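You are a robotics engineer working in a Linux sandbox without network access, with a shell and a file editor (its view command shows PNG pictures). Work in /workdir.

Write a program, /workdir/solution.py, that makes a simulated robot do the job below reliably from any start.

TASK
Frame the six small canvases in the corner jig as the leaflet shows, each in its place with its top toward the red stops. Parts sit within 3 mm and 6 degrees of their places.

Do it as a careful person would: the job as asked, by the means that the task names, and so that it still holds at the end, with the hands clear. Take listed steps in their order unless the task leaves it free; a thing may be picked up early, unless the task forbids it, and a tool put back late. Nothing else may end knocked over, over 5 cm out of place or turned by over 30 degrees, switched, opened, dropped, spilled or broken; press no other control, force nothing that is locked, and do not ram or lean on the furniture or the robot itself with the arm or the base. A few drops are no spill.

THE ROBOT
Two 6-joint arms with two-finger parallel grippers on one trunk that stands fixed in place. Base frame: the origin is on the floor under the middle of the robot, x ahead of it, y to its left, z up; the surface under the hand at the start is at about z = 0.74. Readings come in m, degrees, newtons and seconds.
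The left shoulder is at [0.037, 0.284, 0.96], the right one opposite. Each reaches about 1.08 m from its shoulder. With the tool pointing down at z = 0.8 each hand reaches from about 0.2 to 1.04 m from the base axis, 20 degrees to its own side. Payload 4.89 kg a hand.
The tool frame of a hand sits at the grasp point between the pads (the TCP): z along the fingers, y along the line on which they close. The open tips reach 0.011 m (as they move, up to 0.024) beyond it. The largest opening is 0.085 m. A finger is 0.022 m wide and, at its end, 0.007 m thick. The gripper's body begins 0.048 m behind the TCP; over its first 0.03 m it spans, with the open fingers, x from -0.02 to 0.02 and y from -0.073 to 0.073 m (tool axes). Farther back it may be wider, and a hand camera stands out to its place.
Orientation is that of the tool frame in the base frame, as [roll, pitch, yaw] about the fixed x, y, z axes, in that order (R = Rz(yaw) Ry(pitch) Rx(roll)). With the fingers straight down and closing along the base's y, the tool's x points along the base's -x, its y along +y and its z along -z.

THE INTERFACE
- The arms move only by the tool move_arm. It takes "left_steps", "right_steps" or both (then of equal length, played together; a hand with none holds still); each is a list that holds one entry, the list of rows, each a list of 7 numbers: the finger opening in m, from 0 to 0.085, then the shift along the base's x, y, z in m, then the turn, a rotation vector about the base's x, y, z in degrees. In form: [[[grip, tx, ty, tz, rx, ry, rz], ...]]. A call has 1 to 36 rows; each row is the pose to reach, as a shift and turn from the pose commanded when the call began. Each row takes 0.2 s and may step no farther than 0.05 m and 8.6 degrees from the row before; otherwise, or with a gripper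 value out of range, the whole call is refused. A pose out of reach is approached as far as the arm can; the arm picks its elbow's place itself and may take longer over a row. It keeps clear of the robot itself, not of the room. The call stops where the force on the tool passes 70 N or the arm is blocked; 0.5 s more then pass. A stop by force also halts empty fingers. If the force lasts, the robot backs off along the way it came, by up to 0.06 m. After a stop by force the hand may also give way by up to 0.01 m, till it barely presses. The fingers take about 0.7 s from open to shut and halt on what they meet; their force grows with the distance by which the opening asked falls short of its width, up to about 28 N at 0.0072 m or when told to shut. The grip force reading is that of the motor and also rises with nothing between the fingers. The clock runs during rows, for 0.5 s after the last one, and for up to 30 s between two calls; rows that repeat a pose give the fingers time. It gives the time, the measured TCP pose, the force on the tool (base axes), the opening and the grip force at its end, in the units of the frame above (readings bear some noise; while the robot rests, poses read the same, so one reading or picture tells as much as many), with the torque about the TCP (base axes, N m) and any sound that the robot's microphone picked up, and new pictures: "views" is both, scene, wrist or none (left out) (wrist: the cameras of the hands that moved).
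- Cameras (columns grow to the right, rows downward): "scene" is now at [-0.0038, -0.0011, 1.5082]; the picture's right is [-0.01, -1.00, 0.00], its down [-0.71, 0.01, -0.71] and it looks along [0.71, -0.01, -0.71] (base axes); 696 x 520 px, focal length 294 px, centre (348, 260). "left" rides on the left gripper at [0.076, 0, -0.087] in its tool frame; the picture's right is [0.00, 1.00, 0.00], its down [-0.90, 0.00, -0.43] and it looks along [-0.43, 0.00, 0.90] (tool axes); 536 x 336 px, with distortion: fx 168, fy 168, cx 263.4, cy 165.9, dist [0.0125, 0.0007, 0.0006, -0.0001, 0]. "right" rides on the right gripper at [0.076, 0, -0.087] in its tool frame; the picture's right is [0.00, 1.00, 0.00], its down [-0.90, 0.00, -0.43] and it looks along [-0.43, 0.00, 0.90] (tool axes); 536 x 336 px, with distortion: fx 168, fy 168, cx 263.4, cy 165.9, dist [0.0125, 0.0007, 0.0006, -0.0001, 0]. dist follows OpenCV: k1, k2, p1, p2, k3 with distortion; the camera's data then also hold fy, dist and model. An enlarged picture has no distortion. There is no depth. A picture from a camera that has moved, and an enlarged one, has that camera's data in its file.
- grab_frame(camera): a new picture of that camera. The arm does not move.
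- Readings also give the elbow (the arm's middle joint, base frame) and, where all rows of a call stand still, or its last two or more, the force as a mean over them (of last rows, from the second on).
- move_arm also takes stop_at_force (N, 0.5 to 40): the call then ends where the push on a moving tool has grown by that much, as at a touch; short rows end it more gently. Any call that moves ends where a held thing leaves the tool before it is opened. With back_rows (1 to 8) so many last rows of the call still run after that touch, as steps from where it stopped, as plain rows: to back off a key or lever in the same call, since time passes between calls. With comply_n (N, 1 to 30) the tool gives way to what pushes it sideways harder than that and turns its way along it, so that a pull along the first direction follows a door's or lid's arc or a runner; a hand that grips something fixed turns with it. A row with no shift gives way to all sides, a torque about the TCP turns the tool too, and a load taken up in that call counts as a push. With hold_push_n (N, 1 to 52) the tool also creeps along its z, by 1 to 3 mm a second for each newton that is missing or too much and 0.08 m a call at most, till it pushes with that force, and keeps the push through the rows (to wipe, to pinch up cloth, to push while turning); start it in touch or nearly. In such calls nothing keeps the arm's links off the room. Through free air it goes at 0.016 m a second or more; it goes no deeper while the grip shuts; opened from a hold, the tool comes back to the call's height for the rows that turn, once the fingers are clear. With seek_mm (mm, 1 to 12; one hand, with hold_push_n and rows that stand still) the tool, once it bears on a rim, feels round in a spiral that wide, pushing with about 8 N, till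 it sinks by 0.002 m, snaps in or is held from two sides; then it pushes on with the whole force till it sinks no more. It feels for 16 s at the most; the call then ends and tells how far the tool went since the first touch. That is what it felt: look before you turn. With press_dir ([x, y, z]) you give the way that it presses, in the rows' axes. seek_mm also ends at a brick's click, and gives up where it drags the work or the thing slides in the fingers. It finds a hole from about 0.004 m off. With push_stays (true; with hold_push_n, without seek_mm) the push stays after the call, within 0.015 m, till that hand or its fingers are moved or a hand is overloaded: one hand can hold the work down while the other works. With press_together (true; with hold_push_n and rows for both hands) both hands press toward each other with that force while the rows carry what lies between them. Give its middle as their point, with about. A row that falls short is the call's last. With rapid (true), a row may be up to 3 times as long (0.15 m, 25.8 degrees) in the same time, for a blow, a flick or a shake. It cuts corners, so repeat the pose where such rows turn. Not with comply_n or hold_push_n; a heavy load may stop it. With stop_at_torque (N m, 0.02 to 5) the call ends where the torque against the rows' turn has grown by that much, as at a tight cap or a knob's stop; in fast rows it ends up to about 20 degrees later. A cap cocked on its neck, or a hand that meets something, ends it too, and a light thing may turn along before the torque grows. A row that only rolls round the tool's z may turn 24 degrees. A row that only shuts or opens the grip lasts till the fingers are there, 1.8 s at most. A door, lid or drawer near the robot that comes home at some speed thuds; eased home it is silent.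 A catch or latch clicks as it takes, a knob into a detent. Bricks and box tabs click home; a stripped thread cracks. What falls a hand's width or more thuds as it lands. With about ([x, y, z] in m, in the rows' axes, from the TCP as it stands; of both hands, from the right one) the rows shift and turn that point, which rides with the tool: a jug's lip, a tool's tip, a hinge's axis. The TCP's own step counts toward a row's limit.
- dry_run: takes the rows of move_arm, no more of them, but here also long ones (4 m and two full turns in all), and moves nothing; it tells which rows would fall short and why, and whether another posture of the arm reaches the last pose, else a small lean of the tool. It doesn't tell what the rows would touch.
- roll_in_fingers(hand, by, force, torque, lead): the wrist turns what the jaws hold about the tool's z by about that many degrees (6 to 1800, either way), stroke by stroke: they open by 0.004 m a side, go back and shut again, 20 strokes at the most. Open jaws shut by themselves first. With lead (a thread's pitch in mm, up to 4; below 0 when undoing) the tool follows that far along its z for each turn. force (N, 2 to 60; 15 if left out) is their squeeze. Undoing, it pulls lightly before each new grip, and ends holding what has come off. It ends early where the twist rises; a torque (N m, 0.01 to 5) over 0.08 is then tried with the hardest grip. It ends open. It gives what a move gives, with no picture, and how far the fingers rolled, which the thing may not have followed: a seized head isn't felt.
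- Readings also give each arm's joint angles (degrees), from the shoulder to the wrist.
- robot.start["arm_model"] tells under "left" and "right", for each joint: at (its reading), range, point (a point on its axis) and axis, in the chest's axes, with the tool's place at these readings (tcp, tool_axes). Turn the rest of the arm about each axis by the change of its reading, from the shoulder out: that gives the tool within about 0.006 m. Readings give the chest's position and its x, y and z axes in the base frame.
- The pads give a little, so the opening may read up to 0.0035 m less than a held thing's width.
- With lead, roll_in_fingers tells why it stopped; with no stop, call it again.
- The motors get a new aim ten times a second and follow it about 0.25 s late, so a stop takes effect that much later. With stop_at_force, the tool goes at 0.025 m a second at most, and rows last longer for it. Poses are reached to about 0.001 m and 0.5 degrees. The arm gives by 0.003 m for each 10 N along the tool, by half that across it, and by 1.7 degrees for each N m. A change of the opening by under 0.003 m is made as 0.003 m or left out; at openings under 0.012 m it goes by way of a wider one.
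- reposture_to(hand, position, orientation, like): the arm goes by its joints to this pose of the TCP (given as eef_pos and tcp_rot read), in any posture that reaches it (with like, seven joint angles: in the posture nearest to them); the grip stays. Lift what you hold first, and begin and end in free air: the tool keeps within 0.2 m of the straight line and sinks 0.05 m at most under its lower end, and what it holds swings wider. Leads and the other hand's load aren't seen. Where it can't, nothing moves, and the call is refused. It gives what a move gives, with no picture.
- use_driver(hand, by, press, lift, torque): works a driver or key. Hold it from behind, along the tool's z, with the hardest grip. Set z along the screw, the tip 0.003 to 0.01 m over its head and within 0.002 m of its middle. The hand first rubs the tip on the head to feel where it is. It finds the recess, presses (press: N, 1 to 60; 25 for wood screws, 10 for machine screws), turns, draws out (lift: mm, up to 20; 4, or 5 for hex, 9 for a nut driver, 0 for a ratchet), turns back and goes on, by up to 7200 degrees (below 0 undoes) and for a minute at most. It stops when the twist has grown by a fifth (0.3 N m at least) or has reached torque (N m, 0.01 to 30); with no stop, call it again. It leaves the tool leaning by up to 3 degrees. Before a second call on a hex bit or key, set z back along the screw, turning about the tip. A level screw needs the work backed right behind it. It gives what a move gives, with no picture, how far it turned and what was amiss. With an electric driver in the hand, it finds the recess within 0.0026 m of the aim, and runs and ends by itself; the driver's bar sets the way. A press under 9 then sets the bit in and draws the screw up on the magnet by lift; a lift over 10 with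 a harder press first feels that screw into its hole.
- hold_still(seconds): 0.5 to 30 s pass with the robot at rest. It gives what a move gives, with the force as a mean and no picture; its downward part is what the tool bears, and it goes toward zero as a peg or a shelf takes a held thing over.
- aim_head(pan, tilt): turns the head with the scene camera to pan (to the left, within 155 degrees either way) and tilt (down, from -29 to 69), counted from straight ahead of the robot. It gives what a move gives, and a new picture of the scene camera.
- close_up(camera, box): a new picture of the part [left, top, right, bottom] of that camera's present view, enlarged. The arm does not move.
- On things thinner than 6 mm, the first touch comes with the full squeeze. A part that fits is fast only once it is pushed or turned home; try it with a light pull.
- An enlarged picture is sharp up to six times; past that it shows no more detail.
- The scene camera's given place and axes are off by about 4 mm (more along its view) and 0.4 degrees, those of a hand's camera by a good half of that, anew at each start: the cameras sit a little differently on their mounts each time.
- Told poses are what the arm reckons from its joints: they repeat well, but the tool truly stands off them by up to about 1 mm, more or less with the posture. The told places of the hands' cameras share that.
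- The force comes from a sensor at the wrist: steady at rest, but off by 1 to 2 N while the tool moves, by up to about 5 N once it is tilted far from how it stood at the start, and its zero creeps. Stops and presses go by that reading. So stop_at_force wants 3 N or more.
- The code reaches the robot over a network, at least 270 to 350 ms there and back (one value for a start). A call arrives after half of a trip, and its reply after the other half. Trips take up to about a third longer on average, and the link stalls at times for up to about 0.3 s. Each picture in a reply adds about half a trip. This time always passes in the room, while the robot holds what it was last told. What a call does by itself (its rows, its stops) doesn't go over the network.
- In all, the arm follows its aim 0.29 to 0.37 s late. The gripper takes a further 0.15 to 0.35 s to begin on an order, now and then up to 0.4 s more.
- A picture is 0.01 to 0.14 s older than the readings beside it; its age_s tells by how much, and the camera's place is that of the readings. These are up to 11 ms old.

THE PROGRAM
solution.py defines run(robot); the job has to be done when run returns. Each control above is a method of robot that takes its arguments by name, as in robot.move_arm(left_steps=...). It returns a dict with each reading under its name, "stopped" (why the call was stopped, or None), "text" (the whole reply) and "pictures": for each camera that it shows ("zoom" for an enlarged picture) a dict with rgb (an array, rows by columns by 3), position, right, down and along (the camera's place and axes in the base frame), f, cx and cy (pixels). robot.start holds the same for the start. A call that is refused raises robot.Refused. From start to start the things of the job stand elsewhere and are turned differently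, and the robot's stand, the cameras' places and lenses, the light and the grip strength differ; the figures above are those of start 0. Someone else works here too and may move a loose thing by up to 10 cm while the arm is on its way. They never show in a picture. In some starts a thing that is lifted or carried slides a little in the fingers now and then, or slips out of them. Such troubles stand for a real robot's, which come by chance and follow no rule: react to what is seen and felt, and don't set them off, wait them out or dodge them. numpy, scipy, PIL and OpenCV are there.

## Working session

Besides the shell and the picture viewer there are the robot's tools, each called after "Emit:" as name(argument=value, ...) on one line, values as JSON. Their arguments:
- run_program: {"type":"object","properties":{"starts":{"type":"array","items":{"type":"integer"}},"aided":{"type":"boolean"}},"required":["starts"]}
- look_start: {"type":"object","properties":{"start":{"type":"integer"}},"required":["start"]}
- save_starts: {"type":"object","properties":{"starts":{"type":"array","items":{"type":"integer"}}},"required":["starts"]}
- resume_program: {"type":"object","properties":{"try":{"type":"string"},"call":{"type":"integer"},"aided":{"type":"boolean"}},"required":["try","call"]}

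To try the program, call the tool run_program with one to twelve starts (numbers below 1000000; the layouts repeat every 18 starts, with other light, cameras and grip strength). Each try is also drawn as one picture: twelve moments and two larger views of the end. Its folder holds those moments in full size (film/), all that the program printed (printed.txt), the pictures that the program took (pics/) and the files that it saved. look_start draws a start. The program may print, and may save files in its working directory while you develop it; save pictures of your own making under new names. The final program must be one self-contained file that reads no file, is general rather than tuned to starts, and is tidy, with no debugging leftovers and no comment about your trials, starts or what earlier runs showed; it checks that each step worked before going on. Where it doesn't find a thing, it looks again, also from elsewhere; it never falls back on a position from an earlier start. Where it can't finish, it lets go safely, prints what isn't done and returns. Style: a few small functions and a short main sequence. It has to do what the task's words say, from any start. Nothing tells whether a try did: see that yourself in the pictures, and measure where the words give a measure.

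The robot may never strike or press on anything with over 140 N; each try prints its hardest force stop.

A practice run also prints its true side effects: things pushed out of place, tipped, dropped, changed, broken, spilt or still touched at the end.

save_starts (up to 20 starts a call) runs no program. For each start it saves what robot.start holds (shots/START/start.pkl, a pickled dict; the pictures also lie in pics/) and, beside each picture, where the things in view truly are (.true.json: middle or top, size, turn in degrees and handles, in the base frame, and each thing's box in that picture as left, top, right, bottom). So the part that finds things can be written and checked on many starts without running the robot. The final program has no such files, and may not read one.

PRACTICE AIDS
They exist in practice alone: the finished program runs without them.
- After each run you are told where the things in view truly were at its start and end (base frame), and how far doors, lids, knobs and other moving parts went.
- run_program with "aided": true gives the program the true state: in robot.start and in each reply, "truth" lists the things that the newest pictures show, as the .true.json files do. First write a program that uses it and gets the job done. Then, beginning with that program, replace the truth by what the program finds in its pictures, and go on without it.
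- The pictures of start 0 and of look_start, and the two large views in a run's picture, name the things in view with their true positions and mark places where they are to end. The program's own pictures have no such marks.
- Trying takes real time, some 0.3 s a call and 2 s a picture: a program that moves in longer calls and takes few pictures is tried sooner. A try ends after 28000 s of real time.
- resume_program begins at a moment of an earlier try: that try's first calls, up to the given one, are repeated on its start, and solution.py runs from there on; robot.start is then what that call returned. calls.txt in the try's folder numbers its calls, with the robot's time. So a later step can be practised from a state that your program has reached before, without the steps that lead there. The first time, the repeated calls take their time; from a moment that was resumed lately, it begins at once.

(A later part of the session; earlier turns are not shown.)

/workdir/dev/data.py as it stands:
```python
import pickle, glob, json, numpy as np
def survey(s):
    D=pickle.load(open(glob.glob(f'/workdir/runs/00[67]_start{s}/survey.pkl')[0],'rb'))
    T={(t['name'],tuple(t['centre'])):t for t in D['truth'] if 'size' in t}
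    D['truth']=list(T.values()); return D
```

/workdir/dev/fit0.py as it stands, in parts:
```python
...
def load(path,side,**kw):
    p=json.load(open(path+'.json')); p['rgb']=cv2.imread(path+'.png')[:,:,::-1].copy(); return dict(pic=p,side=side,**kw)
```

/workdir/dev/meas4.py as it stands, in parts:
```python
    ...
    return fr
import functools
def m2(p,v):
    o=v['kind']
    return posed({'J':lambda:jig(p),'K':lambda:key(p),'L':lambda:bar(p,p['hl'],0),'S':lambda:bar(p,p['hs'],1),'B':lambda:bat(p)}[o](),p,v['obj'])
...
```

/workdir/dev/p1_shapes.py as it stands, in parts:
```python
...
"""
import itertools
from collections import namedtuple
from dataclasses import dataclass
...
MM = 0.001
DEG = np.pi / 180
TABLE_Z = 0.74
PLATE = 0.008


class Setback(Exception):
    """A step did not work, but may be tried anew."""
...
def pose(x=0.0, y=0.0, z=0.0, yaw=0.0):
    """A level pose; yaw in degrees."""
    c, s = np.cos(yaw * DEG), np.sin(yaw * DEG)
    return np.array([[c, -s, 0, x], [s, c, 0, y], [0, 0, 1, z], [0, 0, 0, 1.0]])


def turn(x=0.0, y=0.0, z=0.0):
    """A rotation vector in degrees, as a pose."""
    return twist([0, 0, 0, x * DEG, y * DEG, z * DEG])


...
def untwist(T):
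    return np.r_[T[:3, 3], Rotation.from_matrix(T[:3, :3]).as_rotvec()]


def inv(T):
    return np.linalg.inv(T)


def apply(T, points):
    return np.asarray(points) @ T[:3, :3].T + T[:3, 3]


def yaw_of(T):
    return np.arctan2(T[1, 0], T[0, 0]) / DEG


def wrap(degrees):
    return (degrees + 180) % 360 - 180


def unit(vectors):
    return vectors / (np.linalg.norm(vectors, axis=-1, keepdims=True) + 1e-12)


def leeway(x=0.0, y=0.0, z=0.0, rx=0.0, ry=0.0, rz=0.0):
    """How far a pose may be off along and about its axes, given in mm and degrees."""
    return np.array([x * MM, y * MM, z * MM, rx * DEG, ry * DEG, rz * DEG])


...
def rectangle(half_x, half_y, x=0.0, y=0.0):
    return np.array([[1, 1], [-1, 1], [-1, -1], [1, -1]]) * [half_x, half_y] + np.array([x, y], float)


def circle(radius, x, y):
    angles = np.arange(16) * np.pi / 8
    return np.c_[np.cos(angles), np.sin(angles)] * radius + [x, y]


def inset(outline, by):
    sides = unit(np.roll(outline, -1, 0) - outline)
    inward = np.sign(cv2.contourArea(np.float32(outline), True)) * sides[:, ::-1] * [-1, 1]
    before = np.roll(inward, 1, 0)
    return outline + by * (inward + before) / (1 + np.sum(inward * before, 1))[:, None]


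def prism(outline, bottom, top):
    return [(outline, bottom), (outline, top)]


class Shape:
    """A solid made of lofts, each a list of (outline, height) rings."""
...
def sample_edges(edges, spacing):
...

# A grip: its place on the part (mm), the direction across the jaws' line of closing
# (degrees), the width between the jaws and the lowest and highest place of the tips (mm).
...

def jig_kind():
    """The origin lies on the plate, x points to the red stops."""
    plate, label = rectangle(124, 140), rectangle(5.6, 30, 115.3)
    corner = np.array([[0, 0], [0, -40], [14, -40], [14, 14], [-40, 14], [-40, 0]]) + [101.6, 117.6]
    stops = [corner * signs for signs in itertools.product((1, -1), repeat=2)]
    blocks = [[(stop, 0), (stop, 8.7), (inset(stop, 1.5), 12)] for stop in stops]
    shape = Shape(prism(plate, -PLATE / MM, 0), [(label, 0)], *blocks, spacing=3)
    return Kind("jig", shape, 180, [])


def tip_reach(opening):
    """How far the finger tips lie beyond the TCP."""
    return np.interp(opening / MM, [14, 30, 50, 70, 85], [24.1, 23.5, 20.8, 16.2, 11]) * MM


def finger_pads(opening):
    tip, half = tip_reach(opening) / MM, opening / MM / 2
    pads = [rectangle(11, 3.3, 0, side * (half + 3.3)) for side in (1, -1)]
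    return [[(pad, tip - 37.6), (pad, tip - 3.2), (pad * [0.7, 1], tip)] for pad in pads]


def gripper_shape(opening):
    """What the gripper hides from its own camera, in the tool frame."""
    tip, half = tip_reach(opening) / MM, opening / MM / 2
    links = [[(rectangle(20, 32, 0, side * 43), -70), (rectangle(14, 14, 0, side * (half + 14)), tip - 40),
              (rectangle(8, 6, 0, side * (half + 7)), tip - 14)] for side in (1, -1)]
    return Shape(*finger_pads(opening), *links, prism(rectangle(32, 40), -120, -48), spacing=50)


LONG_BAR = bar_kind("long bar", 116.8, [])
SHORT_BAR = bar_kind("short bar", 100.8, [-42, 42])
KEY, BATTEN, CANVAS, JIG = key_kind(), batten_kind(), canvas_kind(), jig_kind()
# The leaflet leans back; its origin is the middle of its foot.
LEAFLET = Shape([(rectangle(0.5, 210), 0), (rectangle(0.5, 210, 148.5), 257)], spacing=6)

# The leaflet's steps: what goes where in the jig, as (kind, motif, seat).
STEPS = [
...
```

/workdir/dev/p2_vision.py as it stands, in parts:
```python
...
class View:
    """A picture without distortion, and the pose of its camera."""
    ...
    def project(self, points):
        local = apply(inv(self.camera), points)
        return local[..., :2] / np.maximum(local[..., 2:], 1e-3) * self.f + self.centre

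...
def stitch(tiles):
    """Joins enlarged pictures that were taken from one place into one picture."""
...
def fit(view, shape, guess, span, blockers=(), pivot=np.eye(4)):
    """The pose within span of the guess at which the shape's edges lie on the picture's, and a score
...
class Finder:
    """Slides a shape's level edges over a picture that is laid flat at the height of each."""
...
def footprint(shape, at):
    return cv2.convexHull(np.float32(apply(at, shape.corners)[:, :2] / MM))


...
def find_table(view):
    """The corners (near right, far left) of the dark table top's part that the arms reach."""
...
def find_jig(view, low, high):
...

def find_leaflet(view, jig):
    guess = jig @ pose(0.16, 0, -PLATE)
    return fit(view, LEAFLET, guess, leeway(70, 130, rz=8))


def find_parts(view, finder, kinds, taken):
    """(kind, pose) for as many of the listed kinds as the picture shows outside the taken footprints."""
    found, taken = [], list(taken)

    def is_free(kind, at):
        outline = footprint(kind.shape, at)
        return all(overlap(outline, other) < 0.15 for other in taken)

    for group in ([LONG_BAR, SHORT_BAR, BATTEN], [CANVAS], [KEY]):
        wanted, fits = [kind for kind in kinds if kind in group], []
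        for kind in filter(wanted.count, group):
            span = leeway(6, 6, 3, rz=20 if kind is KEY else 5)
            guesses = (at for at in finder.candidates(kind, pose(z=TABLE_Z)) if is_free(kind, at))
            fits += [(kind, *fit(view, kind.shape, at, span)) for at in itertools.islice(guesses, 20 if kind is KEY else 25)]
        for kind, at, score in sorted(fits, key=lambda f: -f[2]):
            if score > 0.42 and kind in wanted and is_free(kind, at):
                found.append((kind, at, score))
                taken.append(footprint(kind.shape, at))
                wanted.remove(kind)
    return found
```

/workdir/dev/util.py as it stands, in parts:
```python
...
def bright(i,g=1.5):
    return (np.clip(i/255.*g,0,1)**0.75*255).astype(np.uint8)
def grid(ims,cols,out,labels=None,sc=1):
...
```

View /tmp/g.png

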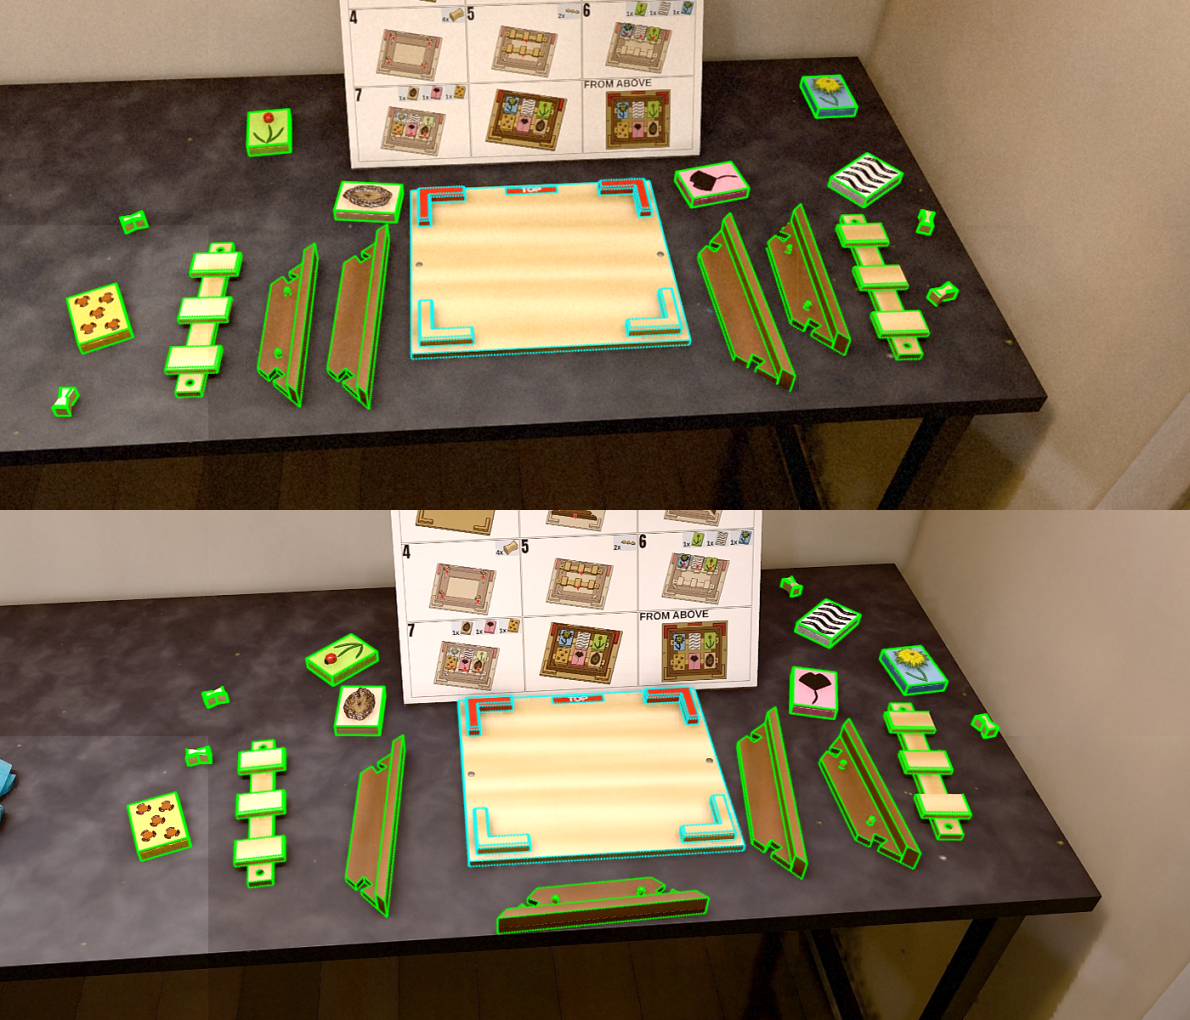

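```bash
cd /workdir/dev
cat > p3_arm.py <<'EOF'

# ---------------------------------------------------------------- the arms

def tool_pose(position, yaw, lean=0.0):
    """Fingers down; at yaw 0 the camera is toward the robot, and a positive lean raises it."""
    return pose(*position, yaw) @ turn(y=180 + lean)


def raised(at, height):
    return pose(z=height) @ at


class Camera:
    """Takes enlarged pictures of given places."""

    def __init__(self, robot, name):
        self.robot, self.name, self.correction = robot, name, np.eye(4)
        self.whole = View(robot.start["pictures"][name])

    def enlarge(self, points):
        """The smallest picture of the camera's own proportions that shows the points."""
        pixels, size = np.clip(self.whole.project(points), 0, self.whole.size), self.whole.size
        half = size * np.clip(np.max((np.ptp(pixels, axis=0) + 8) / size), 1 / 6, 1) / 2
        middle = np.clip((pixels.min(0) + pixels.max(0)) / 2, half, size - half)
        box = np.rint(np.r_[middle - half, middle + half]).astype(int).tolist()
        return self.robot.close_up(camera=self.name, box=box)["pictures"]["zoom"]


class Arm:
    REACH, ROLL_LIMIT = 0.808, 168

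    def __init__(self, robot, side):
        self.robot, self.side, self.sign = robot, side, 1 if side == "right" else -1
        self.base = np.array([0.06, -0.42 * self.sign, 0.96])
        self.note(robot.start)
        self.asked, self.camera = min(self.opening, 0.085), Camera(robot, side)
        self.mount = inv(self.tool) @ self.camera.whole.camera

    def note(self, reply):
        self.tool = pose(*reply[self.side + "_eef_pos"])
        self.tool[:3, :3] = Rotation.from_euler("xyz", reply[self.side + "_tcp_rot"], degrees=True).as_matrix()
        self.opening = reply[self.side + "_gripper_width"]

    def wrist(self, position, axis):
        """The forearm's end, and the tool's x axis at no roll, for a TCP and a direction of the fingers."""
        centre = position - 0.242 * axis
        x, y, _ = centre - self.base
        heading = np.arctan2(y, x) - self.sign * np.arcsin(0.134 / max(np.hypot(x, y), 0.2))
        across = np.array([-np.sin(heading), np.cos(heading), 0])
        inward = unit(np.cross(across, axis))
        return centre + 0.1 * inward - 0.127 * self.sign * across, inward

    def coordinates(self, tool):
        """TCP, direction of the fingers, and the roll of the last joint."""
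        inward = self.wrist(tool[:3, 3], tool[:3, 2])[1]
        return np.r_[tool[:3, 3], tool[:3, 2], np.arctan2(-inward @ tool[:3, 1], inward @ tool[:3, 0]) / DEG]

    def tool_at(self, coordinates):
        position, axis, roll = coordinates[:3], unit(coordinates[3:6]), coordinates[6]
        inward, tool = self.wrist(position, axis)[1], pose(*position)
        tool[:3, :3] = np.c_[inward, np.cross(axis, inward), axis]
        return tool @ pose(yaw=roll)

    def reaches(self, tool):
        forearm = self.wrist(tool[:3, 3], tool[:3, 2])[0]
        return (0.2 < np.linalg.norm(forearm - self.base) < self.REACH
                and abs(self.coordinates(tool)[6]) < self.ROLL_LIMIT)

    def path(self, stations, stride=0.04):
        """Poses along straight lines through the stations, with the last joint kept within its range."""
        poses = []
        for a, b in zip(stations, stations[1:]):
            start, end = self.coordinates(a), self.coordinates(b)
            for count in itertools.count(int(np.linalg.norm((end - start)[:3]) / stride) + 1):
                leg = [self.tool_at(c) for c in np.linspace(start, end, count + 1)]
                if all(angle_between(p, q) < 8.2 for p, q in zip(leg, leg[1:])):
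                    break
            poses += leg[1:]
        return poses

    def play(self, poses, **guard):
        """Goes through the poses; false if the arm was stopped."""
        for first in range(0, len(poses), 36):
            rows = [[self.asked, *(at - self.tool)[:3, 3], *untwist(at @ inv(self.tool))[3:] / DEG]
                    for at in poses[first:first + 36]]
            reply = self.robot.move_arm(**{self.side + "_steps": [np.array(rows).tolist()]}, **guard)
            self.note(reply)
            if reply["stopped"]:
                return False
        return True

    def move(self, *stations, stride=0.04, **guard):
        return self.play(self.path([self.tool, *stations], stride), **guard)

    def set_jaws(self, opening):
        self.asked = float(np.clip(opening, 0, 0.085))
        self.play([self.tool] * 2)

    def look(self, points):
        self.camera.whole.camera = self.tool @ self.mount
        view = View(self.camera.enlarge(points), self.camera.correction)
        view.blockers = [(gripper_shape(self.opening), self.tool)]
        return view
EOF
python3 - <<'EOF'
s=open('/workdir/dev/p1_shapes.py').read()
s=s.replace('''def wrap(degrees)''','''def angle_between(A, B):
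    return np.arccos(np.clip((np.sum(A[:3, :3] * B[:3, :3]) - 1) / 2, -1, 1)) / DEG


def wrap(degrees)''')
open('/workdir/dev/p1_shapes.py','w').write(s)
EOF
cat > x1.py <<'EOF'

import pickle
def run(robot):
    L,R=Arm(robot,'left'),Arm(robot,'right'); head=Camera(robot,'scene'); out=[]
    L.move(tool_pose([.45,.40,1.27],0))
    for yaw,lean in ((0,0),(90,0),(-90,0),(150,0),(90,40),(0,-45)):
        T=tool_pose([.62,-.1,1.08],yaw,lean); ok=R.move(T); e=untwist(inv(T)@R.tool)
        p=head.enlarge(apply(R.tool,[[x,y,z] for x in(-.06,.11) for y in(-.08,.08) for z in(.02,-.2)]))
        r=robot.hold_still(seconds=.5)
        print(yaw,lean,ok,(e[:3]*1000).round(2),(e[3:]/DEG).round(2),R.coordinates(R.tool)[6].round(1),r['right_joint angles'],r['t'])
        out.append((p,R.tool,R.opening))
    R.move(tool_pose([.72,-.1,.85],0))
    for g in (.085,.05,.02,.0):
        R.asked=g; r=robot.move_arm(right_steps=[[[g,0,0,0,0,0,0]]]); R.note(r); print(g,R.opening,r['t'])
    for b in ([100,50,200,250],[100,100,400,150],[0,0,536,336]):
        z=robot.close_up(camera='right',box=b)['pictures']['zoom']; print(b,z['rgb'].shape,z['f'],z['cx'],z['cy'])
    print(r['text']); print(list(r.keys()))
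    pickle.dump(out,open('hand.pkl','wb'))
EOF
cat p1_shapes.py p2_vision.py p3_arm.py x1.py > ../solution.py
```

```text
(no output)
```

Emit:
run_program(starts=[0], aided=true)

```text
start 0: the program ran to its end; ended at 48 s after 27 calls; force stops 0; side effects: none; picture: runs/008_start0/film.png
truly, at the start (base frame, m): long frame bar middle [0.71, 0.083, 0.752], turned 7.0 degrees; short frame bar middle [0.673, 0.181, 0.752], turned 174.0 degrees; long frame bar middle [0.689, -0.301, 0.752], turned 0.0 degrees; short frame bar middle [0.681, -0.373, 0.752], turned 176.0 degrees; bow tie key middle [0.615, -0.209, 0.747], turned 29.0 degrees; bow tie key middle [0.993, -0.44, 0.747], turned -18.0 degrees; bow tie key middle [0.823, 0.147, 0.747], turned -176.0 degrees; bow tie key middle [0.88, 0.119, 0.747], turned -103.0 degrees; mounting batten middle [0.696, 0.382, 0.748], turned 143.0 degrees; mounting batten middle [0.717, -0.462, 0.748], turned 11.0 degrees; dandelion canvas middle [0.946, -0.51, 0.751], turned -99.0 degrees; zebra canvas middle [0.881, -0.336, 0.748], turned -103.0 degrees; ladybird canvas middle [0.976, 0.234, 0.751], turned -10.0 degrees; leopard canvas middle [0.939, 0.361, 0.748], turned 149.0 degrees; ginkgo canvas middle [0.895, -0.432, 0.748], turned -87.0 degrees; knot canvas middle [0.867, 0.262, 0.75], turned 72.0 degrees
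truly, at the end (base frame, m): long frame bar middle [0.71, 0.083, 0.752], turned 7.0 degrees; short frame bar middle [0.673, 0.181, 0.752], turned 174.0 degrees; long frame bar middle [0.689, -0.301, 0.752], turned 0.0 degrees; short frame bar middle [0.681, -0.373, 0.752], turned 176.0 degrees; bow tie key middle [0.615, -0.209, 0.747], turned 29.0 degrees; bow tie key middle [0.993, -0.44, 0.747], turned -18.0 degrees; bow tie key middle [0.823, 0.147, 0.747], turned -176.0 degrees; bow tie key middle [0.88, 0.119, 0.747], turned -103.0 degrees; mounting batten middle [0.696, 0.382, 0.748], turned 143.0 degrees; mounting batten middle [0.717, -0.462, 0.748], turned 11.0 degrees; dandelion canvas middle [0.946, -0.51, 0.751], turned -99.0 degrees; zebra canvas middle [0.881, -0.336, 0.748], turned -103.0 degrees; ladybird canvas middle [0.976, 0.234, 0.751], turned -10.0 degrees; leopard canvas middle [0.939, 0.361, 0.748], turned 149.0 degrees; ginkgo canvas middle [0.895, -0.432, 0.748], turned -87.0 degrees; knot canvas middle [0.867, 0.262, 0.75], turned 72.0 degrees
0 0 True [0.7 0.4 0.1] [ 0.2  0.  -0. ] 17.9 [17.8, 19.3, 0.0, 76.4, 95.8, 90.0, 17.7] 6.4
90 0 True [ 0.  -0.6  0.2] [-0.1  0.  -0.1] -72.4 [17.7, 19.5, 0.0, 76.2, 95.6, 89.9, -72.3] 11.4
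-90 0 True [ 0.  -0.1 -0.7] [-0.  -0.1  0. ] 107.8 [17.8, 19.4, 0.0, 76.2, 95.5, 90.1, 107.8] 18.6
150 0 True [-0.14 -0.04  0.6 ] [0.  0.2 0. ] -132.2 [17.8, 19.3, 0.0, 76.5, 95.9, 90.1, -132.1] 27.4
90 40 True [ 0.61 -0.7   0.51] [-0.06 -0.2   0.08] -53.3 [29.7, 34.0, 0.0, 57.1, 68.6, 123.7, -53.3] 32.3
0 -45 True [-0.28 -0.4  -0.57] [ 0.1  0.2 -0. ] 17.5 [24.0, 9.6, 0.0, 110.0, 161.8, 106.8, 17.5] 38.2
0.085 0.0852 41.8
0.05 0.0499 43.4
0.02 0.0199 45.1
0.0 0.0 46.7
[100, 50, 200, 250] (332, 536, 3) 280.5 455.3 192.1
[100, 100, 400, 150] (332, 536, 3) 303.3 291.3 239.5
[0, 0, 536, 336] (332, 536, 3) 168.1 263.7 164.0
t: 46.7
left_eef_pos: [0.4502, 0.4, 1.2701]
left_tcp_rot: [-179.8, 0.0, 179.9]
left_force: [-0.1, 0.7, 0.6]
left_mean force: [-0.01, 0.49, 0.58]
left_moment: [-0.1, -0.02, -0.02]
left_gripper_width: 0.0852
left_grip_force: 0.1
left_joint angles: [-17.2, -13.5, 0.0, 82.7, 69.1, 89.8, -17.3]
left_elbow: [-0.0332, 0.3839, 1.3732]
right_eef_pos: [0.7195, -0.0996, 0.8498]
right_tcp_rot: [180.0, -0.1, -180.0]
right_force: [0.5, 0.1, 0.4]
right_mean force: [0.48, 0.21, 0.57]
right_moment: [-0.02, 0.08, 0.0]
right_gripper_width: 0.0
right_grip_force: 20.8
right_joint angles: [15.4, 40.9, 0.0, 78.1, 118.9, 89.9, 15.3]
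right_elbow: [0.3262, -0.3399, 1.2811]
right joints allow a turn about the tool's z of: [160.0, -190.0]
chest position: [-0.0002, -0.0001, 0.9601]
chest axes: [[1.0, 0.0, 0.0], [0.0, 1.0, 0.0], [0.0, 0.0, 1.0]]
head pan, tilt: [-0.8, 45.0]
['stopped', 'text', 't', 'left_eef_pos', 'left_tcp_rot', 'left_force', 'left_mean force', 'left_moment', 'left_gripper_width', 'left_grip_force', 'left_joint angles', 'left_elbow', 'right_eef_pos', 'right_tcp_rot', 'right_force', 'right_mean force', 'right_moment', 'right_gripper_width', 'right_grip_force', 'right_joint angles', 'right_elbow', "right joints allow a turn about the tool's z of", 'chest position', 'chest axes', 'head pan, tilt', 'truth', 'pictures']
```

```bash
cd /workdir/dev; cat > /tmp/t2.py <<'EOF'
import sys; sys.path.insert(0,'/workdir/dev')
exec(open('t_survey.py').read().split("if __name__")[0])
H=pickle.load(open('/workdir/runs/008_start0/hand.pkl','rb')); ims=[]
extra=Shape(prism(rectangle(20,25,76),-112,-82),prism(circle(40,0,0),-300,-120),spacing=4)
for p,T,g in H:
    v=View(p); G=gripper_shape(g); G.points=sample_edges([e for f in G.faces for e in zip(f,np.roll(f,-1,0))],.004)[0]
    img=bright(v.rgb,2.5)
    for sh,col in((G,(0,255,0)),(extra,(255,0,0))):
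        for x,y in v.project(apply(T,sh.points)): cv2.circle(img,(int(x),int(y)),1,col,-1)
    ims.append(img)
grid(ims,3,'/tmp/g.png',sc=.8)
EOF
python3 /tmp/t2.py
```

```text
(no output)
```

View /tmp/g.png

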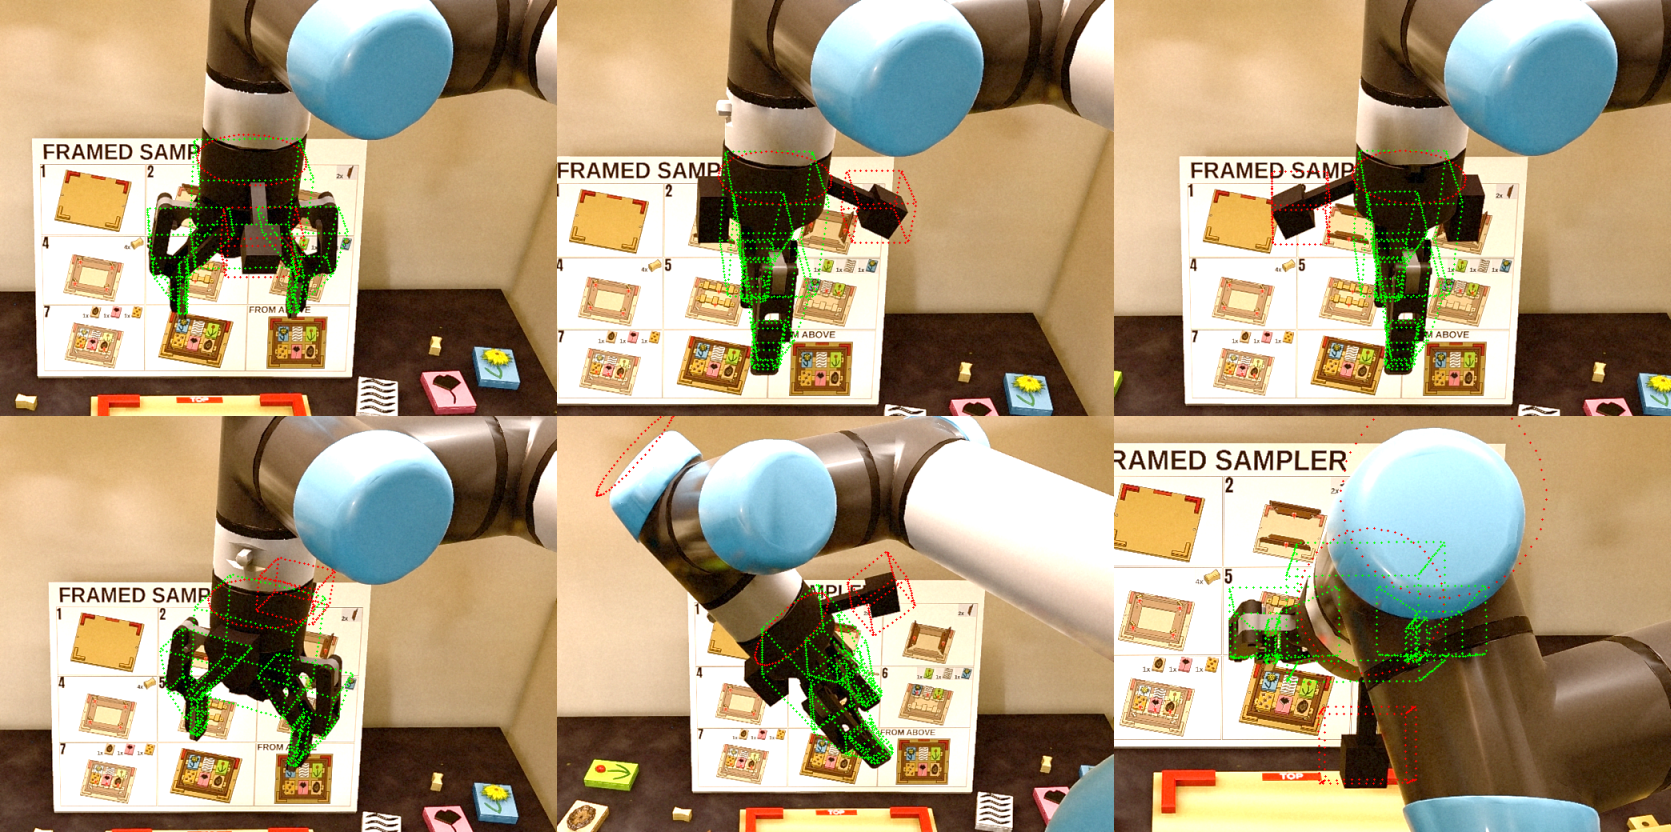

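```bash
cd /workdir/dev
python3 - <<'EOF'
s=open('p1_shapes.py').read()
a=s.index('def gripper_shape'); b=s.index('LONG_BAR = bar_kind')
s=s[:a]+'''@functools.lru_cache(maxsize=None)
def gripper_shape(opening):
    """Fingers and palm in the tool frame."""
    tip, half = tip_reach(opening) / MM, opening / MM / 2
    links = [[(rectangle(20, 30, 0, side * 43), -70), (rectangle(14, 14, 0, side * (half + 14)), tip - 40),
              (rectangle(7.5, 4.5, 0, side * (half + 6)), tip - 14)] for side in (1, -1)]
    return Shape(*finger_pads(opening), *links, prism(rectangle(32, 40), -120, -48), spacing=4)


'''+s[b:]
s=s.replace('import itertools\n','import functools\nimport itertools\n')
s=s.replace('''# The leaflet leans back''','''# The wrist, the camera and the box across from it, in the tool frame.
WRIST = Shape(prism(circle(42, 0, 0)[::2], -300, -100), prism(rectangle(18, 16, 78), -115, -80),
              prism(rectangle(12, 22, -43), -125, -85), spacing=8)
# The leaflet leans back''')
s=s.replace('''def prism(''','''def prism(''')
open('p1_shapes.py','w').write(s)

s=open('p2_vision.py').read()
a=s.index('def find_leaflet'); b=s.index('def find_parts')
s=s[:a]+s[b:]
s=s.replace("found.append((kind, at, score))","found.append((kind, at))")
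open('p2_vision.py','w').write(s)

s=open('p3_arm.py').read()
a=s.index('class Camera'); b=s.index('class Arm')
s=s[:a]+'''class Camera:
    """Takes enlarged pictures; the correction makes up for how it sits on its mount."""

    def __init__(self, robot, name, picture):
        self.robot, self.name, self.whole, self.correction = robot, name, View(picture), np.eye(4)

    def enlarge(self, pixels):
        size = self.whole.size
        pixels = np.clip(pixels, 0, size)
        half = size * np.clip(np.max((np.ptp(pixels, axis=0) + 8) / size), 1 / 6, 1) / 2
        middle = np.clip((pixels.min(0) + pixels.max(0)) / 2, half, size - half)
        box = np.rint(np.r_[middle - half, middle + half]).astype(int).tolist()
        return self.robot.close_up(camera=self.name, box=box)["pictures"]["zoom"]

    def look(self, points, tiles=1):
        pixels = self.whole.project(points)
        (left, top), (right, bottom) = np.clip([pixels.min(0), pixels.max(0)], 0, self.whole.size)
        cuts = np.linspace(left, right, tiles + 1)
        pictures = [self.enlarge([[a, top], [b, bottom]]) for a, b in zip(cuts, cuts[1:])]
        return View(stitch(pictures) if tiles > 1 else pictures[0], self.correction)

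    def calibrate(self, view, shape, at, span):
        """Corrects the camera, and the view, by a shape whose pose is known."""
        seen, score = fit(view, shape, at, span, pivot=inv(at) @ view.camera)
        if score < 0.3:
            raise Setback(f"the {self.name} camera could not be checked")
        change = inv(view.camera) @ at @ inv(seen) @ view.camera
        self.correction, view.camera = self.correction @ change, view.camera @ change


'''+s[b:]
s=s.replace("self.asked, self.camera = min(self.opening, 0.085), Camera(robot, side)","self.asked, self.camera = min(self.opening, 0.085), Camera(robot, side, robot.start[\"pictures\"][side])")
a=s.index('    def look(self, points):')
s=s[:a]+'''    def look(self, points):
        self.camera.whole.camera = self.tool @ self.mount
        view = self.camera.look(points)
        view.blockers = [(gripper_shape(round(self.opening, 3)), self.tool)]
        return view
'''
s=s.replace('''        self.mount = inv''','''        self.home = tool_pose((0.5, -0.28, 1.27) if side == "right" else (0.45, 0.4, 1.27), 0)
        self.load = None
        self.mount = inv''')
open('p3_arm.py','w').write(s)
EOF
cat > p4_plan.py <<'EOF'

# ---------------------------------------------------------------- planning

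@dataclass(eq=False)
class Part:
    kind: Kind
    at: np.ndarray
    motif: str = None
    seat: "Seat" = None


class Bench:
    """What is known of the table: its corners, the jig, the leaflet and the parts."""

    def __init__(self, robot):
        self.robot, self.arms = robot, [Arm(robot, "left"), Arm(robot, "right")]
        self.head = self.low = self.high = self.jig = self.leaflet = None
        self.parts = []

    def solids(self, near, but=None):
        things = [(JIG.shape, self.jig)] + [(part.kind.shape, part.at) for part in self.parts if part is not but]
        return [(shape, at) for shape, at in things if np.linalg.norm((at - near)[:2, 3]) < 0.25]

    def in_seat(self, seat):
        return next((part for part in self.parts if part.seat is seat), None)


class Obstacles:
    """A map of heights over the table, with the leaflet and the walls."""

    def __init__(self, bench, but=None):
        self.bench, self.origin = bench, bench.low - 0.05
        self.heights = np.full(np.int32((bench.high + 0.05 - self.origin) / MM), TABLE_Z, np.float32)
        solids = [(JIG.shape, bench.jig, 0)]
        solids += [(part.kind.hull, part.at, 0 if part.seat else 3) for part in bench.parts if part is not but]
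        faces = [(apply(at, face), margin) for shape, at, margin in solids for face in shape.faces]
        for face, margin in sorted(faces, key=lambda f: f[0][:, 2].max()):
            outline = [np.int32(np.rint((face[:, :2] - self.origin)[:, ::-1] / MM))]
            cv2.fillPoly(self.heights, outline, face[:, 2].max())
            cv2.polylines(self.heights, outline, True, face[:, 2].max(), 2 * margin + 1)
        self.to_leaflet = inv(bench.leaflet)

    def headroom(self, points):
        """How far the points may sink before one of them meets something."""
        x, y, z = points.T
        if x.max() > self.bench.high[0] + 0.01 or y.min() < self.bench.low[1] - 0.01:
            return -np.inf
        cells = np.clip(np.rint((points[:, :2] - self.origin) / MM), 0, np.array(self.heights.shape) - 1).astype(int)
        behind, aside, _ = apply(self.to_leaflet, points).T
        leaflet = np.where((np.abs(aside) < 0.222) & (behind < 0.19), TABLE_Z + np.minimum(1.73 * (behind + 0.01), 0.27), 0)
        return np.min(z - np.maximum(self.heights[tuple(cells.T)], leaflet))

    def allow(self, arm, tool, opening, room=1.5 * MM, load=np.zeros((0, 3))):
        """Whether the arm can take this pose with room to spare, with the load's points in its hand."""
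        forearm = arm.wrist(tool[:3, 3], tool[:3, 2])[0]
        if not arm.reaches(tool) or forearm[1] < self.bench.low[1] + 0.046 or forearm[2] < TABLE_Z + 0.1:
            return False
        return self.headroom(apply(tool, np.vstack([gripper_shape(round(opening, 3)).points, WRIST.points, load]))) > room

    def allow_descent(self, arm, tool, opening):
        return self.allow(arm, tool, opening) and arm.reaches(raised(tool, HOVER))


# A way to hold a part: the tool's pose in the part's frame, and by how much the closing jaws turn the part.
Hold = namedtuple("Hold", "grip tool lean skew cost")
# A part's next move: to its seat or, without one, to a spot from where it can be put in.
Move = namedtuple("Move", "part arm hold goal seat cost")


def tool_on(grip, flip, lean, height):
    """The tool's pose in the part's frame, with the lowest corner of the tips at that height."""
    tool, tip = tool_pose((0, 0, 0), grip.yaw + flip, lean), tip_reach(grip.width * MM)
    corners = apply(tool, [[x * MM, 0, tip - z * MM] for x, z in ((7.7, 0), (-7.7, 0), (11, 3.2), (-11, 3.2))])
    middle = apply(tool, [-np.clip(lean / 6, -5, 5) * MM, 0, tip - 3 * MM])
    return pose(grip.x * MM - middle[0], grip.y * MM - middle[1], height * MM - corners[:, 2].min()) @ tool


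@functools.lru_cache(maxsize=None)
def holds_for(kind):
    holds = []
    for rank, grip in enumerate(kind.grips):
        leans = [lean for lean in range(-54, 55, 6) if abs(lean) <= kind.most_lean]
        skews = (0, 15, -15, 30, -30, 45, -45) if kind is KEY and not rank else (0,)
        for flip, lean, skew in itertools.product((0, 180), leans, skews):
            heights = (grip.low, grip.high) if abs(lean) <= MOST_SEATING_LEAN else (2.5, 5) if grip.free else (grip.low,)
            for level, height in enumerate(heights):
                cost = abs(lean) / 10 + abs(skew) / 15 + rank + level
                holds.append(Hold(grip, tool_on(grip, flip, lean, height), lean, skew, cost))
    return sorted(holds, key=lambda hold: hold.cost)


def grasp_of(at, hold):
    """The tool's pose and opening for taking up a part that lies so."""
    across = hold.grip.width * np.cos(hold.skew * DEG) + 24 * abs(np.sin(hold.skew * DEG))
    return at @ pose(yaw=hold.skew) @ hold.tool, (across + 9) * MM


def release_opening(hold):
    return (hold.grip.width + 4) * MM


def direct_move(obstacles, part, at, seat):
    """The best move from a pose on the table straight into the seat, if there is one."""
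    bench, moves = obstacles.bench, []
    goals = [bench.jig @ seat.at @ pose(yaw=yaw) for yaw in ((0, 180) if part.kind in (KEY, BATTEN) else (0,))]
    for hold in holds_for(part.kind):
        if moves and hold.cost > min(move.cost for move in moves):
            break
        for arm in bench.arms if abs(hold.lean) <= MOST_SEATING_LEAN and hold.grip.seats else ():
            grasp, opening = grasp_of(at, hold)
            if obstacles.allow_descent(arm, grasp, opening):
                for goal in goals:
                    if obstacles.allow_descent(arm, goal @ hold.tool, release_opening(hold)):
                        rolls = [arm.coordinates(tool)[6] for tool in (grasp, goal @ hold.tool)]
                        cost = hold.cost + abs(rolls[0] - rolls[1]) / 200 + np.abs(rolls).max() / 400
                        moves.append(Move(part, arm, hold, goal, seat, cost))
    return min(moves, key=lambda move: move.cost, default=None)


def free_spots(obstacles, part):
    """Level poses on the bare table with room around them, the handiest first."""
    bench = obstacles.bench
    bare = np.uint8(obstacles.heights < TABLE_Z + MM)
    room = cv2.distanceTransform(bare, cv2.DIST_L2, 5) * MM
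    outline, spots = part.kind.shape.corners * [1, 1, 0], []
    outline = np.vstack([outline, part.kind.shape.points[::4] * [1, 1, 0], [0, 0, 0]])
    for x, y, yaw in itertools.product(np.arange(bench.low[0] + 0.03, bench.jig[0, 3] + 0.12, 0.02),
                                       np.arange(bench.low[1] + 0.15, 0.35, 0.02), range(0, 360, 30)):
        spot = pose(x, y, TABLE_Z, yaw)
        points = apply(spot, outline)[:, :2]
        if np.all(points > bench.low + 0.02):
            least = room[tuple(np.int32((points - obstacles.origin) / MM).T)].min()
            if least > 0.006:
                way = sum(np.linalg.norm((spot - at)[:2, 3]) for at in (part.at, bench.jig))
                spots.append((way + abs(wrap(yaw - yaw_of(part.at))) / 2000 - 10 * min(least, 0.03), spot))
    return [spot for _, spot in sorted(spots, key=lambda s: s[0])]


def staging_move(obstacles, part, seat):
    """A move that brings the part to a spot from where it can be put in."""
    spots = free_spots(obstacles, part)
    for hold, arm in itertools.product(holds_for(part.kind), obstacles.bench.arms):
        if obstacles.allow_descent(arm, *grasp_of(part.at, hold)):
            for spot in spots:
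                if (obstacles.allow_descent(arm, spot @ hold.tool, release_opening(hold) + 4 * MM)
                        and (then := direct_move(obstacles, part, spot, seat)) and then.hold.lean == 0):
                    return Move(part, arm, hold, spot, None, hold.cost)
    return None


def next_move(bench, seats):
    """Shares the loose parts out among the empty seats and gives the easiest move."""
    parts = [part for part in bench.parts if not part.seat and any(seat.takes(part) for seat in seats)]
    maps = [Obstacles(bench, part) for part in parts]
    moves = [[seat.takes(part) and direct_move(obstacles, part, part.at, seat) for seat in seats]
             for part, obstacles in zip(parts, maps)]
    costs = np.array([[move.cost if move else 20 if seat.takes(part) else 1000 for move, seat in zip(row, seats)]
                      for row, part in zip(moves, parts)]).reshape(len(parts), len(seats))
    for i, j in sorted(zip(*optimize.linear_sum_assignment(costs)), key=lambda pair: costs[pair]):
        if seats[j].takes(parts[i]) and (move := moves[i][j] or staging_move(maps[i], parts[i], seats[j])):
            return move
    raise Setback(f"no {seats[0].name} was found within reach")


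def route(obstacles, arm, goal, load=np.zeros((0, 3))):
    """Stations to the goal, low over the parts and clear of the leaflet and the walls."""
    bench, start = obstacles.bench, arm.tool

    def drawn_in(tool):
        place = arm.coordinates(tool)
        place[:2] = min(place[0], bench.jig[0, 3] - 0.03), max(place[1], bench.low[1] + 0.22)
        return arm.tool_at(place)

    ways = [[start, goal], [start, drawn_in(start), goal], [start, drawn_in(goal), goal],
            [start, drawn_in(start), drawn_in(goal), goal]]
    for heights in (np.arange(0.8, 0.87, 0.015), np.arange(0.88, 1.1, 0.04)):
        for way, height in itertools.product(ways, heights):
            stations = [raised(tool, max(0, height - tool[2, 3])) for tool in way]
            if all(obstacles.allow(arm, tool, arm.opening, 0.012, load) for tool in arm.path(stations, 0.012)):
                return stations + [goal]
    raise Setback("no free way for the arm")
EOF
python3 - <<'EOF'
s=open('/workdir/dev/p1_shapes.py').read()
a=s.index('# A grip: its place'); b=s.index('def jig_kind')
s=s[:a]+'''# A grip: its place on the part (mm), the direction across the jaws' line of closing (degrees), the width
# between the jaws and two heights for the tips (mm), whether the tips may go down to the table, and
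# whether the part can be seated in this grip.
Grip = namedtuple("Grip", "x y yaw width low high free seats")


@dataclass(eq=False)
class Kind:
    """A kind of part. It looks alike after a turn by period degrees; the hull holds all that stands out."""
    name: str
    shape: Shape
    period: int = 180
    grips: tuple = ()
    most_lean: int = 54
    hull: Shape = None

    def __post_init__(self):
        self.hull = self.hull or self.shape


@dataclass(eq=False)
class Seat:
    """A place in the jig, and the seats of the parts that make that place."""
    kind: Kind
    at: np.ndarray
    supports: tuple = ()
    motif: str = None

    @property
    def name(self):
        return f"{self.motif} canvas" if self.motif else self.kind.name

    def takes(self, part):
        return part.kind is self.kind and part.motif == self.motif


def bar_kind(name, half_length, pegs):
    along, into = np.array([-1, -1]) / 2 ** 0.5, np.array([-1, 1]) / 2 ** 0.5
    notch = np.array([half_length - 30, -8]) + np.array(
        [-4.3 * along, -7.0 * along + 12.2 * into, 7.0 * along + 12.2 * into, 4.3 * along])
    end = np.vstack([[half_length - 10, 12], notch, [half_length - 44, -22]])
    flange = np.vstack([end, end[::-1] * [-1, 1]])
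    rim = np.array([[half_length, 22], [-half_length, 22], [10 - half_length, 12], [half_length - 10, 12]])
    pins = [[(circle(3, x, -3), 8), (circle(3, x, -3), 13), (circle(2, x, -3), 15.5)] for x in pegs]
    shape = Shape(prism(flange, 0, 8), prism(rim, 0, 24), *pins, spacing=2.5)
    return Kind(name, shape, 360, (Grip(0, 17, 0, 10, 11, 15, False, True),), most_lean=36)


def key_kind():
    bow = np.array([[12, 6.8], [0, 4.05], [-12, 6.8], [-12, -6.8], [0, -4.05], [12, -6.8]])
    shape = Shape([(inset(bow, 1.3), 0), (bow, 1.3), (bow, 13.7), (inset(bow, 1.3), 15)], spacing=0.8)
    return Kind("bow tie key", shape, grips=(Grip(0, 0, 0, 13.6, 6, 8, True, True), Grip(0, 0, 90, 24, 6, 8, True, False)))


def batten_kind():
    strip, pads = rectangle(103, 12), [rectangle(14.7, 24.7, x) for x in (-66, 0, 66)]
    holes = [[(circle(3.6, x, 0), 8)] for x in (-92, 92)]
    blocks = [[(pad, 8), (pad, 14), (inset(pad, 1.5), 16)] for pad in pads]
    shape = Shape(prism(strip, 0, 8), *blocks, *holes, spacing=2.5)
    return Kind("batten", shape, grips=(Grip(0, 0, 0, 49.4, 4, 7, True, True),), most_lean=36)


def canvas_kind():
    face = rectangle(25, 35)
    grips = (Grip(0, 0, 90, 50, 4, 7, True, True), Grip(0, 0, 0, 70, 4, 7, True, True))
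    hull = Shape(prism(face, 0, 15), prism(rectangle(20, 30), 0, 22))
    return Kind("canvas", Shape(prism(face, 0, 14), spacing=1.5), grips=grips, hull=hull)


'''+s[b:]
s=s.replace('return Kind("jig", shape, 180, [])','return Kind("jig", shape)')
a=s.index("# The leaflet's steps")
s=s[:a]+'''# The leaflet's steps. The rows of canvases are listed from left to right.
LONG_SEATS = {x: Seat(LONG_BAR, pose(x * 0.079, 0, 0, -90 * x)) for x in (1, -1)}
SHORT_SEATS = {y: Seat(SHORT_BAR, pose(0, y * 0.095, 0, 90 - 90 * y)) for y in (1, -1)}
KEY_SEATS = [Seat(KEY, pose(x * 0.071, y * 0.087, 0, -45 * x * y), (LONG_SEATS[x], SHORT_SEATS[y]))
             for x in (1, -1) for y in (1, -1)]
BATTEN_SEATS = {x: Seat(BATTEN, pose(x * 0.042, 0, 0.008, 90), tuple(SHORT_SEATS.values())) for x in (1, -1)}
ROWS = [[Seat(CANVAS, pose(x * 0.042, y, 0.016, -90), (BATTEN_SEATS[x],), motif)
         for y, motif in zip((0.066, 0, -0.066), motifs)]
        for x, motifs in ((1, ("dandelion", "zebra", "ladybird")), (-1, ("leopard", "ginkgo", "knot")))]
STEPS = [list(LONG_SEATS.values()), list(SHORT_SEATS.values()), KEY_SEATS, list(BATTEN_SEATS.values()), *ROWS]
SEATS = [seat for step in STEPS for seat in step]
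'''
s=s.replace("PLATE = 0.008\n","PLATE = 0.008\nHOVER = 0.045\nMOST_SEATING_LEAN = 12\n")
open('/workdir/dev/p1_shapes.py','w').write(s)
EOF
cat > t_plan.py <<'EOF'
import time, sys, pickle, os
exec(''.join(open(f).read() for f in ('p1_shapes.py','p2_vision.py','p3_arm.py','p4_plan.py')))
from data import *
class R: start=pickle.load(open('/workdir/shots/0/start.pkl','rb'))
def bench_for(s):
    f=f'/tmp/bench{s}.pkl'
    if not os.path.exists(f):
        D=survey(s); full=View(D['full']); v=View(stitch(D['tiles']))
        low,high=find_table(full); jig,_=find_jig(v,low,high); lf,_=fit(v,LEAFLET,jig@pose(.16,0,-PLATE),leeway(70,130,rz=8))
        shadow=apply(lf,LEAFLET.corners); eye=v.camera[:3,3]; shadow=eye+(shadow-eye)*((TABLE_Z-eye[2])/(shadow[:,2:]-eye[2]))
        F=find_parts(v,Finder(v,low-.03,high+.03),[q.kind for q in SEATS],[footprint(JIG.shape,jig),cv2.convexHull(np.float32(shadow[:,:2]/MM))])
        P=[]
        for k,at in F:
            t=min(D['truth'],key=lambda t:np.linalg.norm(at[:2,3]-t['centre'][:2])); m=None
            if k is CANVAS:
                m=t['name'].split()[0]
                if abs(wrap(yaw_of(at)-t['yaw']))>90: at=at@pose(yaw=180)
            at[2,3]=TABLE_Z; P.append((k.name,at,m))
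        pickle.dump((low,high,jig,lf,P),open(f,'wb'))
    b=Bench(R); b.low,b.high,b.jig,b.leaflet,P=pickle.load(open(f,'rb'))
    K={k.name:k for k in (LONG_BAR,SHORT_BAR,KEY,BATTEN,CANVAS)}
    b.parts=[Part(K[n],at,m) for n,at,m in P]
    for a in b.arms: a.tool=a.home
    return b
def simulate(b,verbose=False):
    log=[]
    for step in STEPS:
        for _ in range(12):
            seats=[q for q in step if not b.in_seat(q)]
            if not seats: break
            try: m=next_move(b,seats)
            except Setback as e:
                log.append('FAIL '+str(e)+str([p.at[:2,3].round(3) for p in b.parts if not p.seat and any(q.takes(p) for q in seats)])); break
            a=m.arm; g,a.opening=grasp_of(m.part.at,m.hold); tag=''
            for o in b.arms:
                if o is not a: o.tool=o.home
            try:
                r=route(Obstacles(b),a,raised(g,HOVER)); a.tool=raised(g,HOVER); a.opening=m.hold.grip.width*MM
                r2=route(Obstacles(b,m.part),a,raised(m.goal@m.hold.tool,HOVER),apply(inv(m.hold.tool),m.part.kind.shape.points[::3]))
                tag='v'*(len(r2)-3)
            except Setback as e: tag='NOROUTE'
            a.tool=raised(m.goal@m.hold.tool,HOVER); m.part.at=m.goal; m.part.seat=m.seat
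            log.append((m.part.motif or m.part.kind.name)[:3]+a.side[0].upper()+('%+d'%m.hold.lean if m.hold.lean else '')+('s%d'%m.hold.skew if m.hold.skew else '')+tag+('' if m.seat else '>'))
    return log
if __name__=='__main__':
    for s in map(int,sys.argv[1:]):
        b=bench_for(s); t0=time.time(); log=simulate(b); print(s,round(time.time()-t0),'leaf',(inv(b.jig)@b.leaflet)[0,3].round(3),' '.join(log),flush=True)
EOF
export OMP_NUM_THREADS=1 OPENBLAS_NUM_THREADS=1; (python3 t_plan.py 0 1 2 3 4 5 6 7 8 > /tmp/a.txt 2>&1 &  python3 t_plan.py 9 10 11 12 13 14 15 16 17 > /tmp/b.txt 2>&1; wait); cat /tmp/a.txt /tmp/b.txt
```

```text
Still running in the background as job /tmp/bash_jobs.1000/e3d3bbf169ac (pid 2355).
```

```bash
cat /tmp/a.txt /tmp/b.txt; ls /tmp/bash_jobs.1000/e3d3bbf169ac; ps aux | grep t_plan | head; ls /workdir/dev
```

```text
pid
stderr
stdout
waiter
agent     2388  0.0  0.0   4320  2656 ?        S    18:16   0:00 grep t_plan
base0.py
data.py
fit0.py
g.png
g2.png
grid.py
m0.png
m1.png
meas1.py
meas2.py
meas3.py
meas4.py
meas5.py
mont.py
p1_shapes.py
p2_vision.py
p3_arm.py
p4_plan.py
prm.pkl
prm2.pkl
t_plan.py
t_survey.py
tr.py
util.py
x1.py
```

```bash
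kill -- -$(cat /tmp/bash_jobs.1000/e3d3bbf169ac/pid); cd /workdir/dev; export OMP_NUM_THREADS=1 OPENBLAS_NUM_THREADS=1; cat > /tmp/t3.py <<'EOF'
import faulthandler,sys; faulthandler.dump_traceback_later(25,exit=True)
sys.path.insert(0,'/workdir/dev')
exec(open('t_plan.py').read().split("if __name__")[0])
b=bench_for(0); t=time.time(); o=Obstacles(b,b.parts[0]); print('map',time.time()-t,flush=True)
p=b.parts[0]; h=holds_for(p.kind)[0]; g,op=grasp_of(p.at,h)
t=time.time()
for a in b.arms: print(a.reaches(g),o.allow(a,g,op),o.headroom(apply(g,gripper_shape(round(op,3)).points)),o.headroom(apply(g,WRIST.points)),time.time()-t,flush=True)
print(np.unique(o.heights)[:20])
print(simulate(b))
EOF
python3 /tmp/t3.py
```

```text
map 0.014812469482421875
True True 0.011187490463256844 0.11509999046325681 0.00544285774230957
True True 0.011187490463256844 0.11509999046325681 0.006438732147216797Timeout (0:00:25)!
Thread 0x00007fd362eed780 (most recent call first):
  File "<string>", line 542 in wrist
  File "<string>", line 547 in coordinates
  File "<string>", line 559 in reaches
  File "<string>", line 651 in allow
  File "<string>", line 656 in allow_descent
  File "<string>", line 708 in direct_move
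  File "<string>", line 741 in staging_move
  File "<string>", line 755 in next_move
  File "<string>", line 31 in simulate
  File "/tmp/t3.py", line 9 in <module>
```

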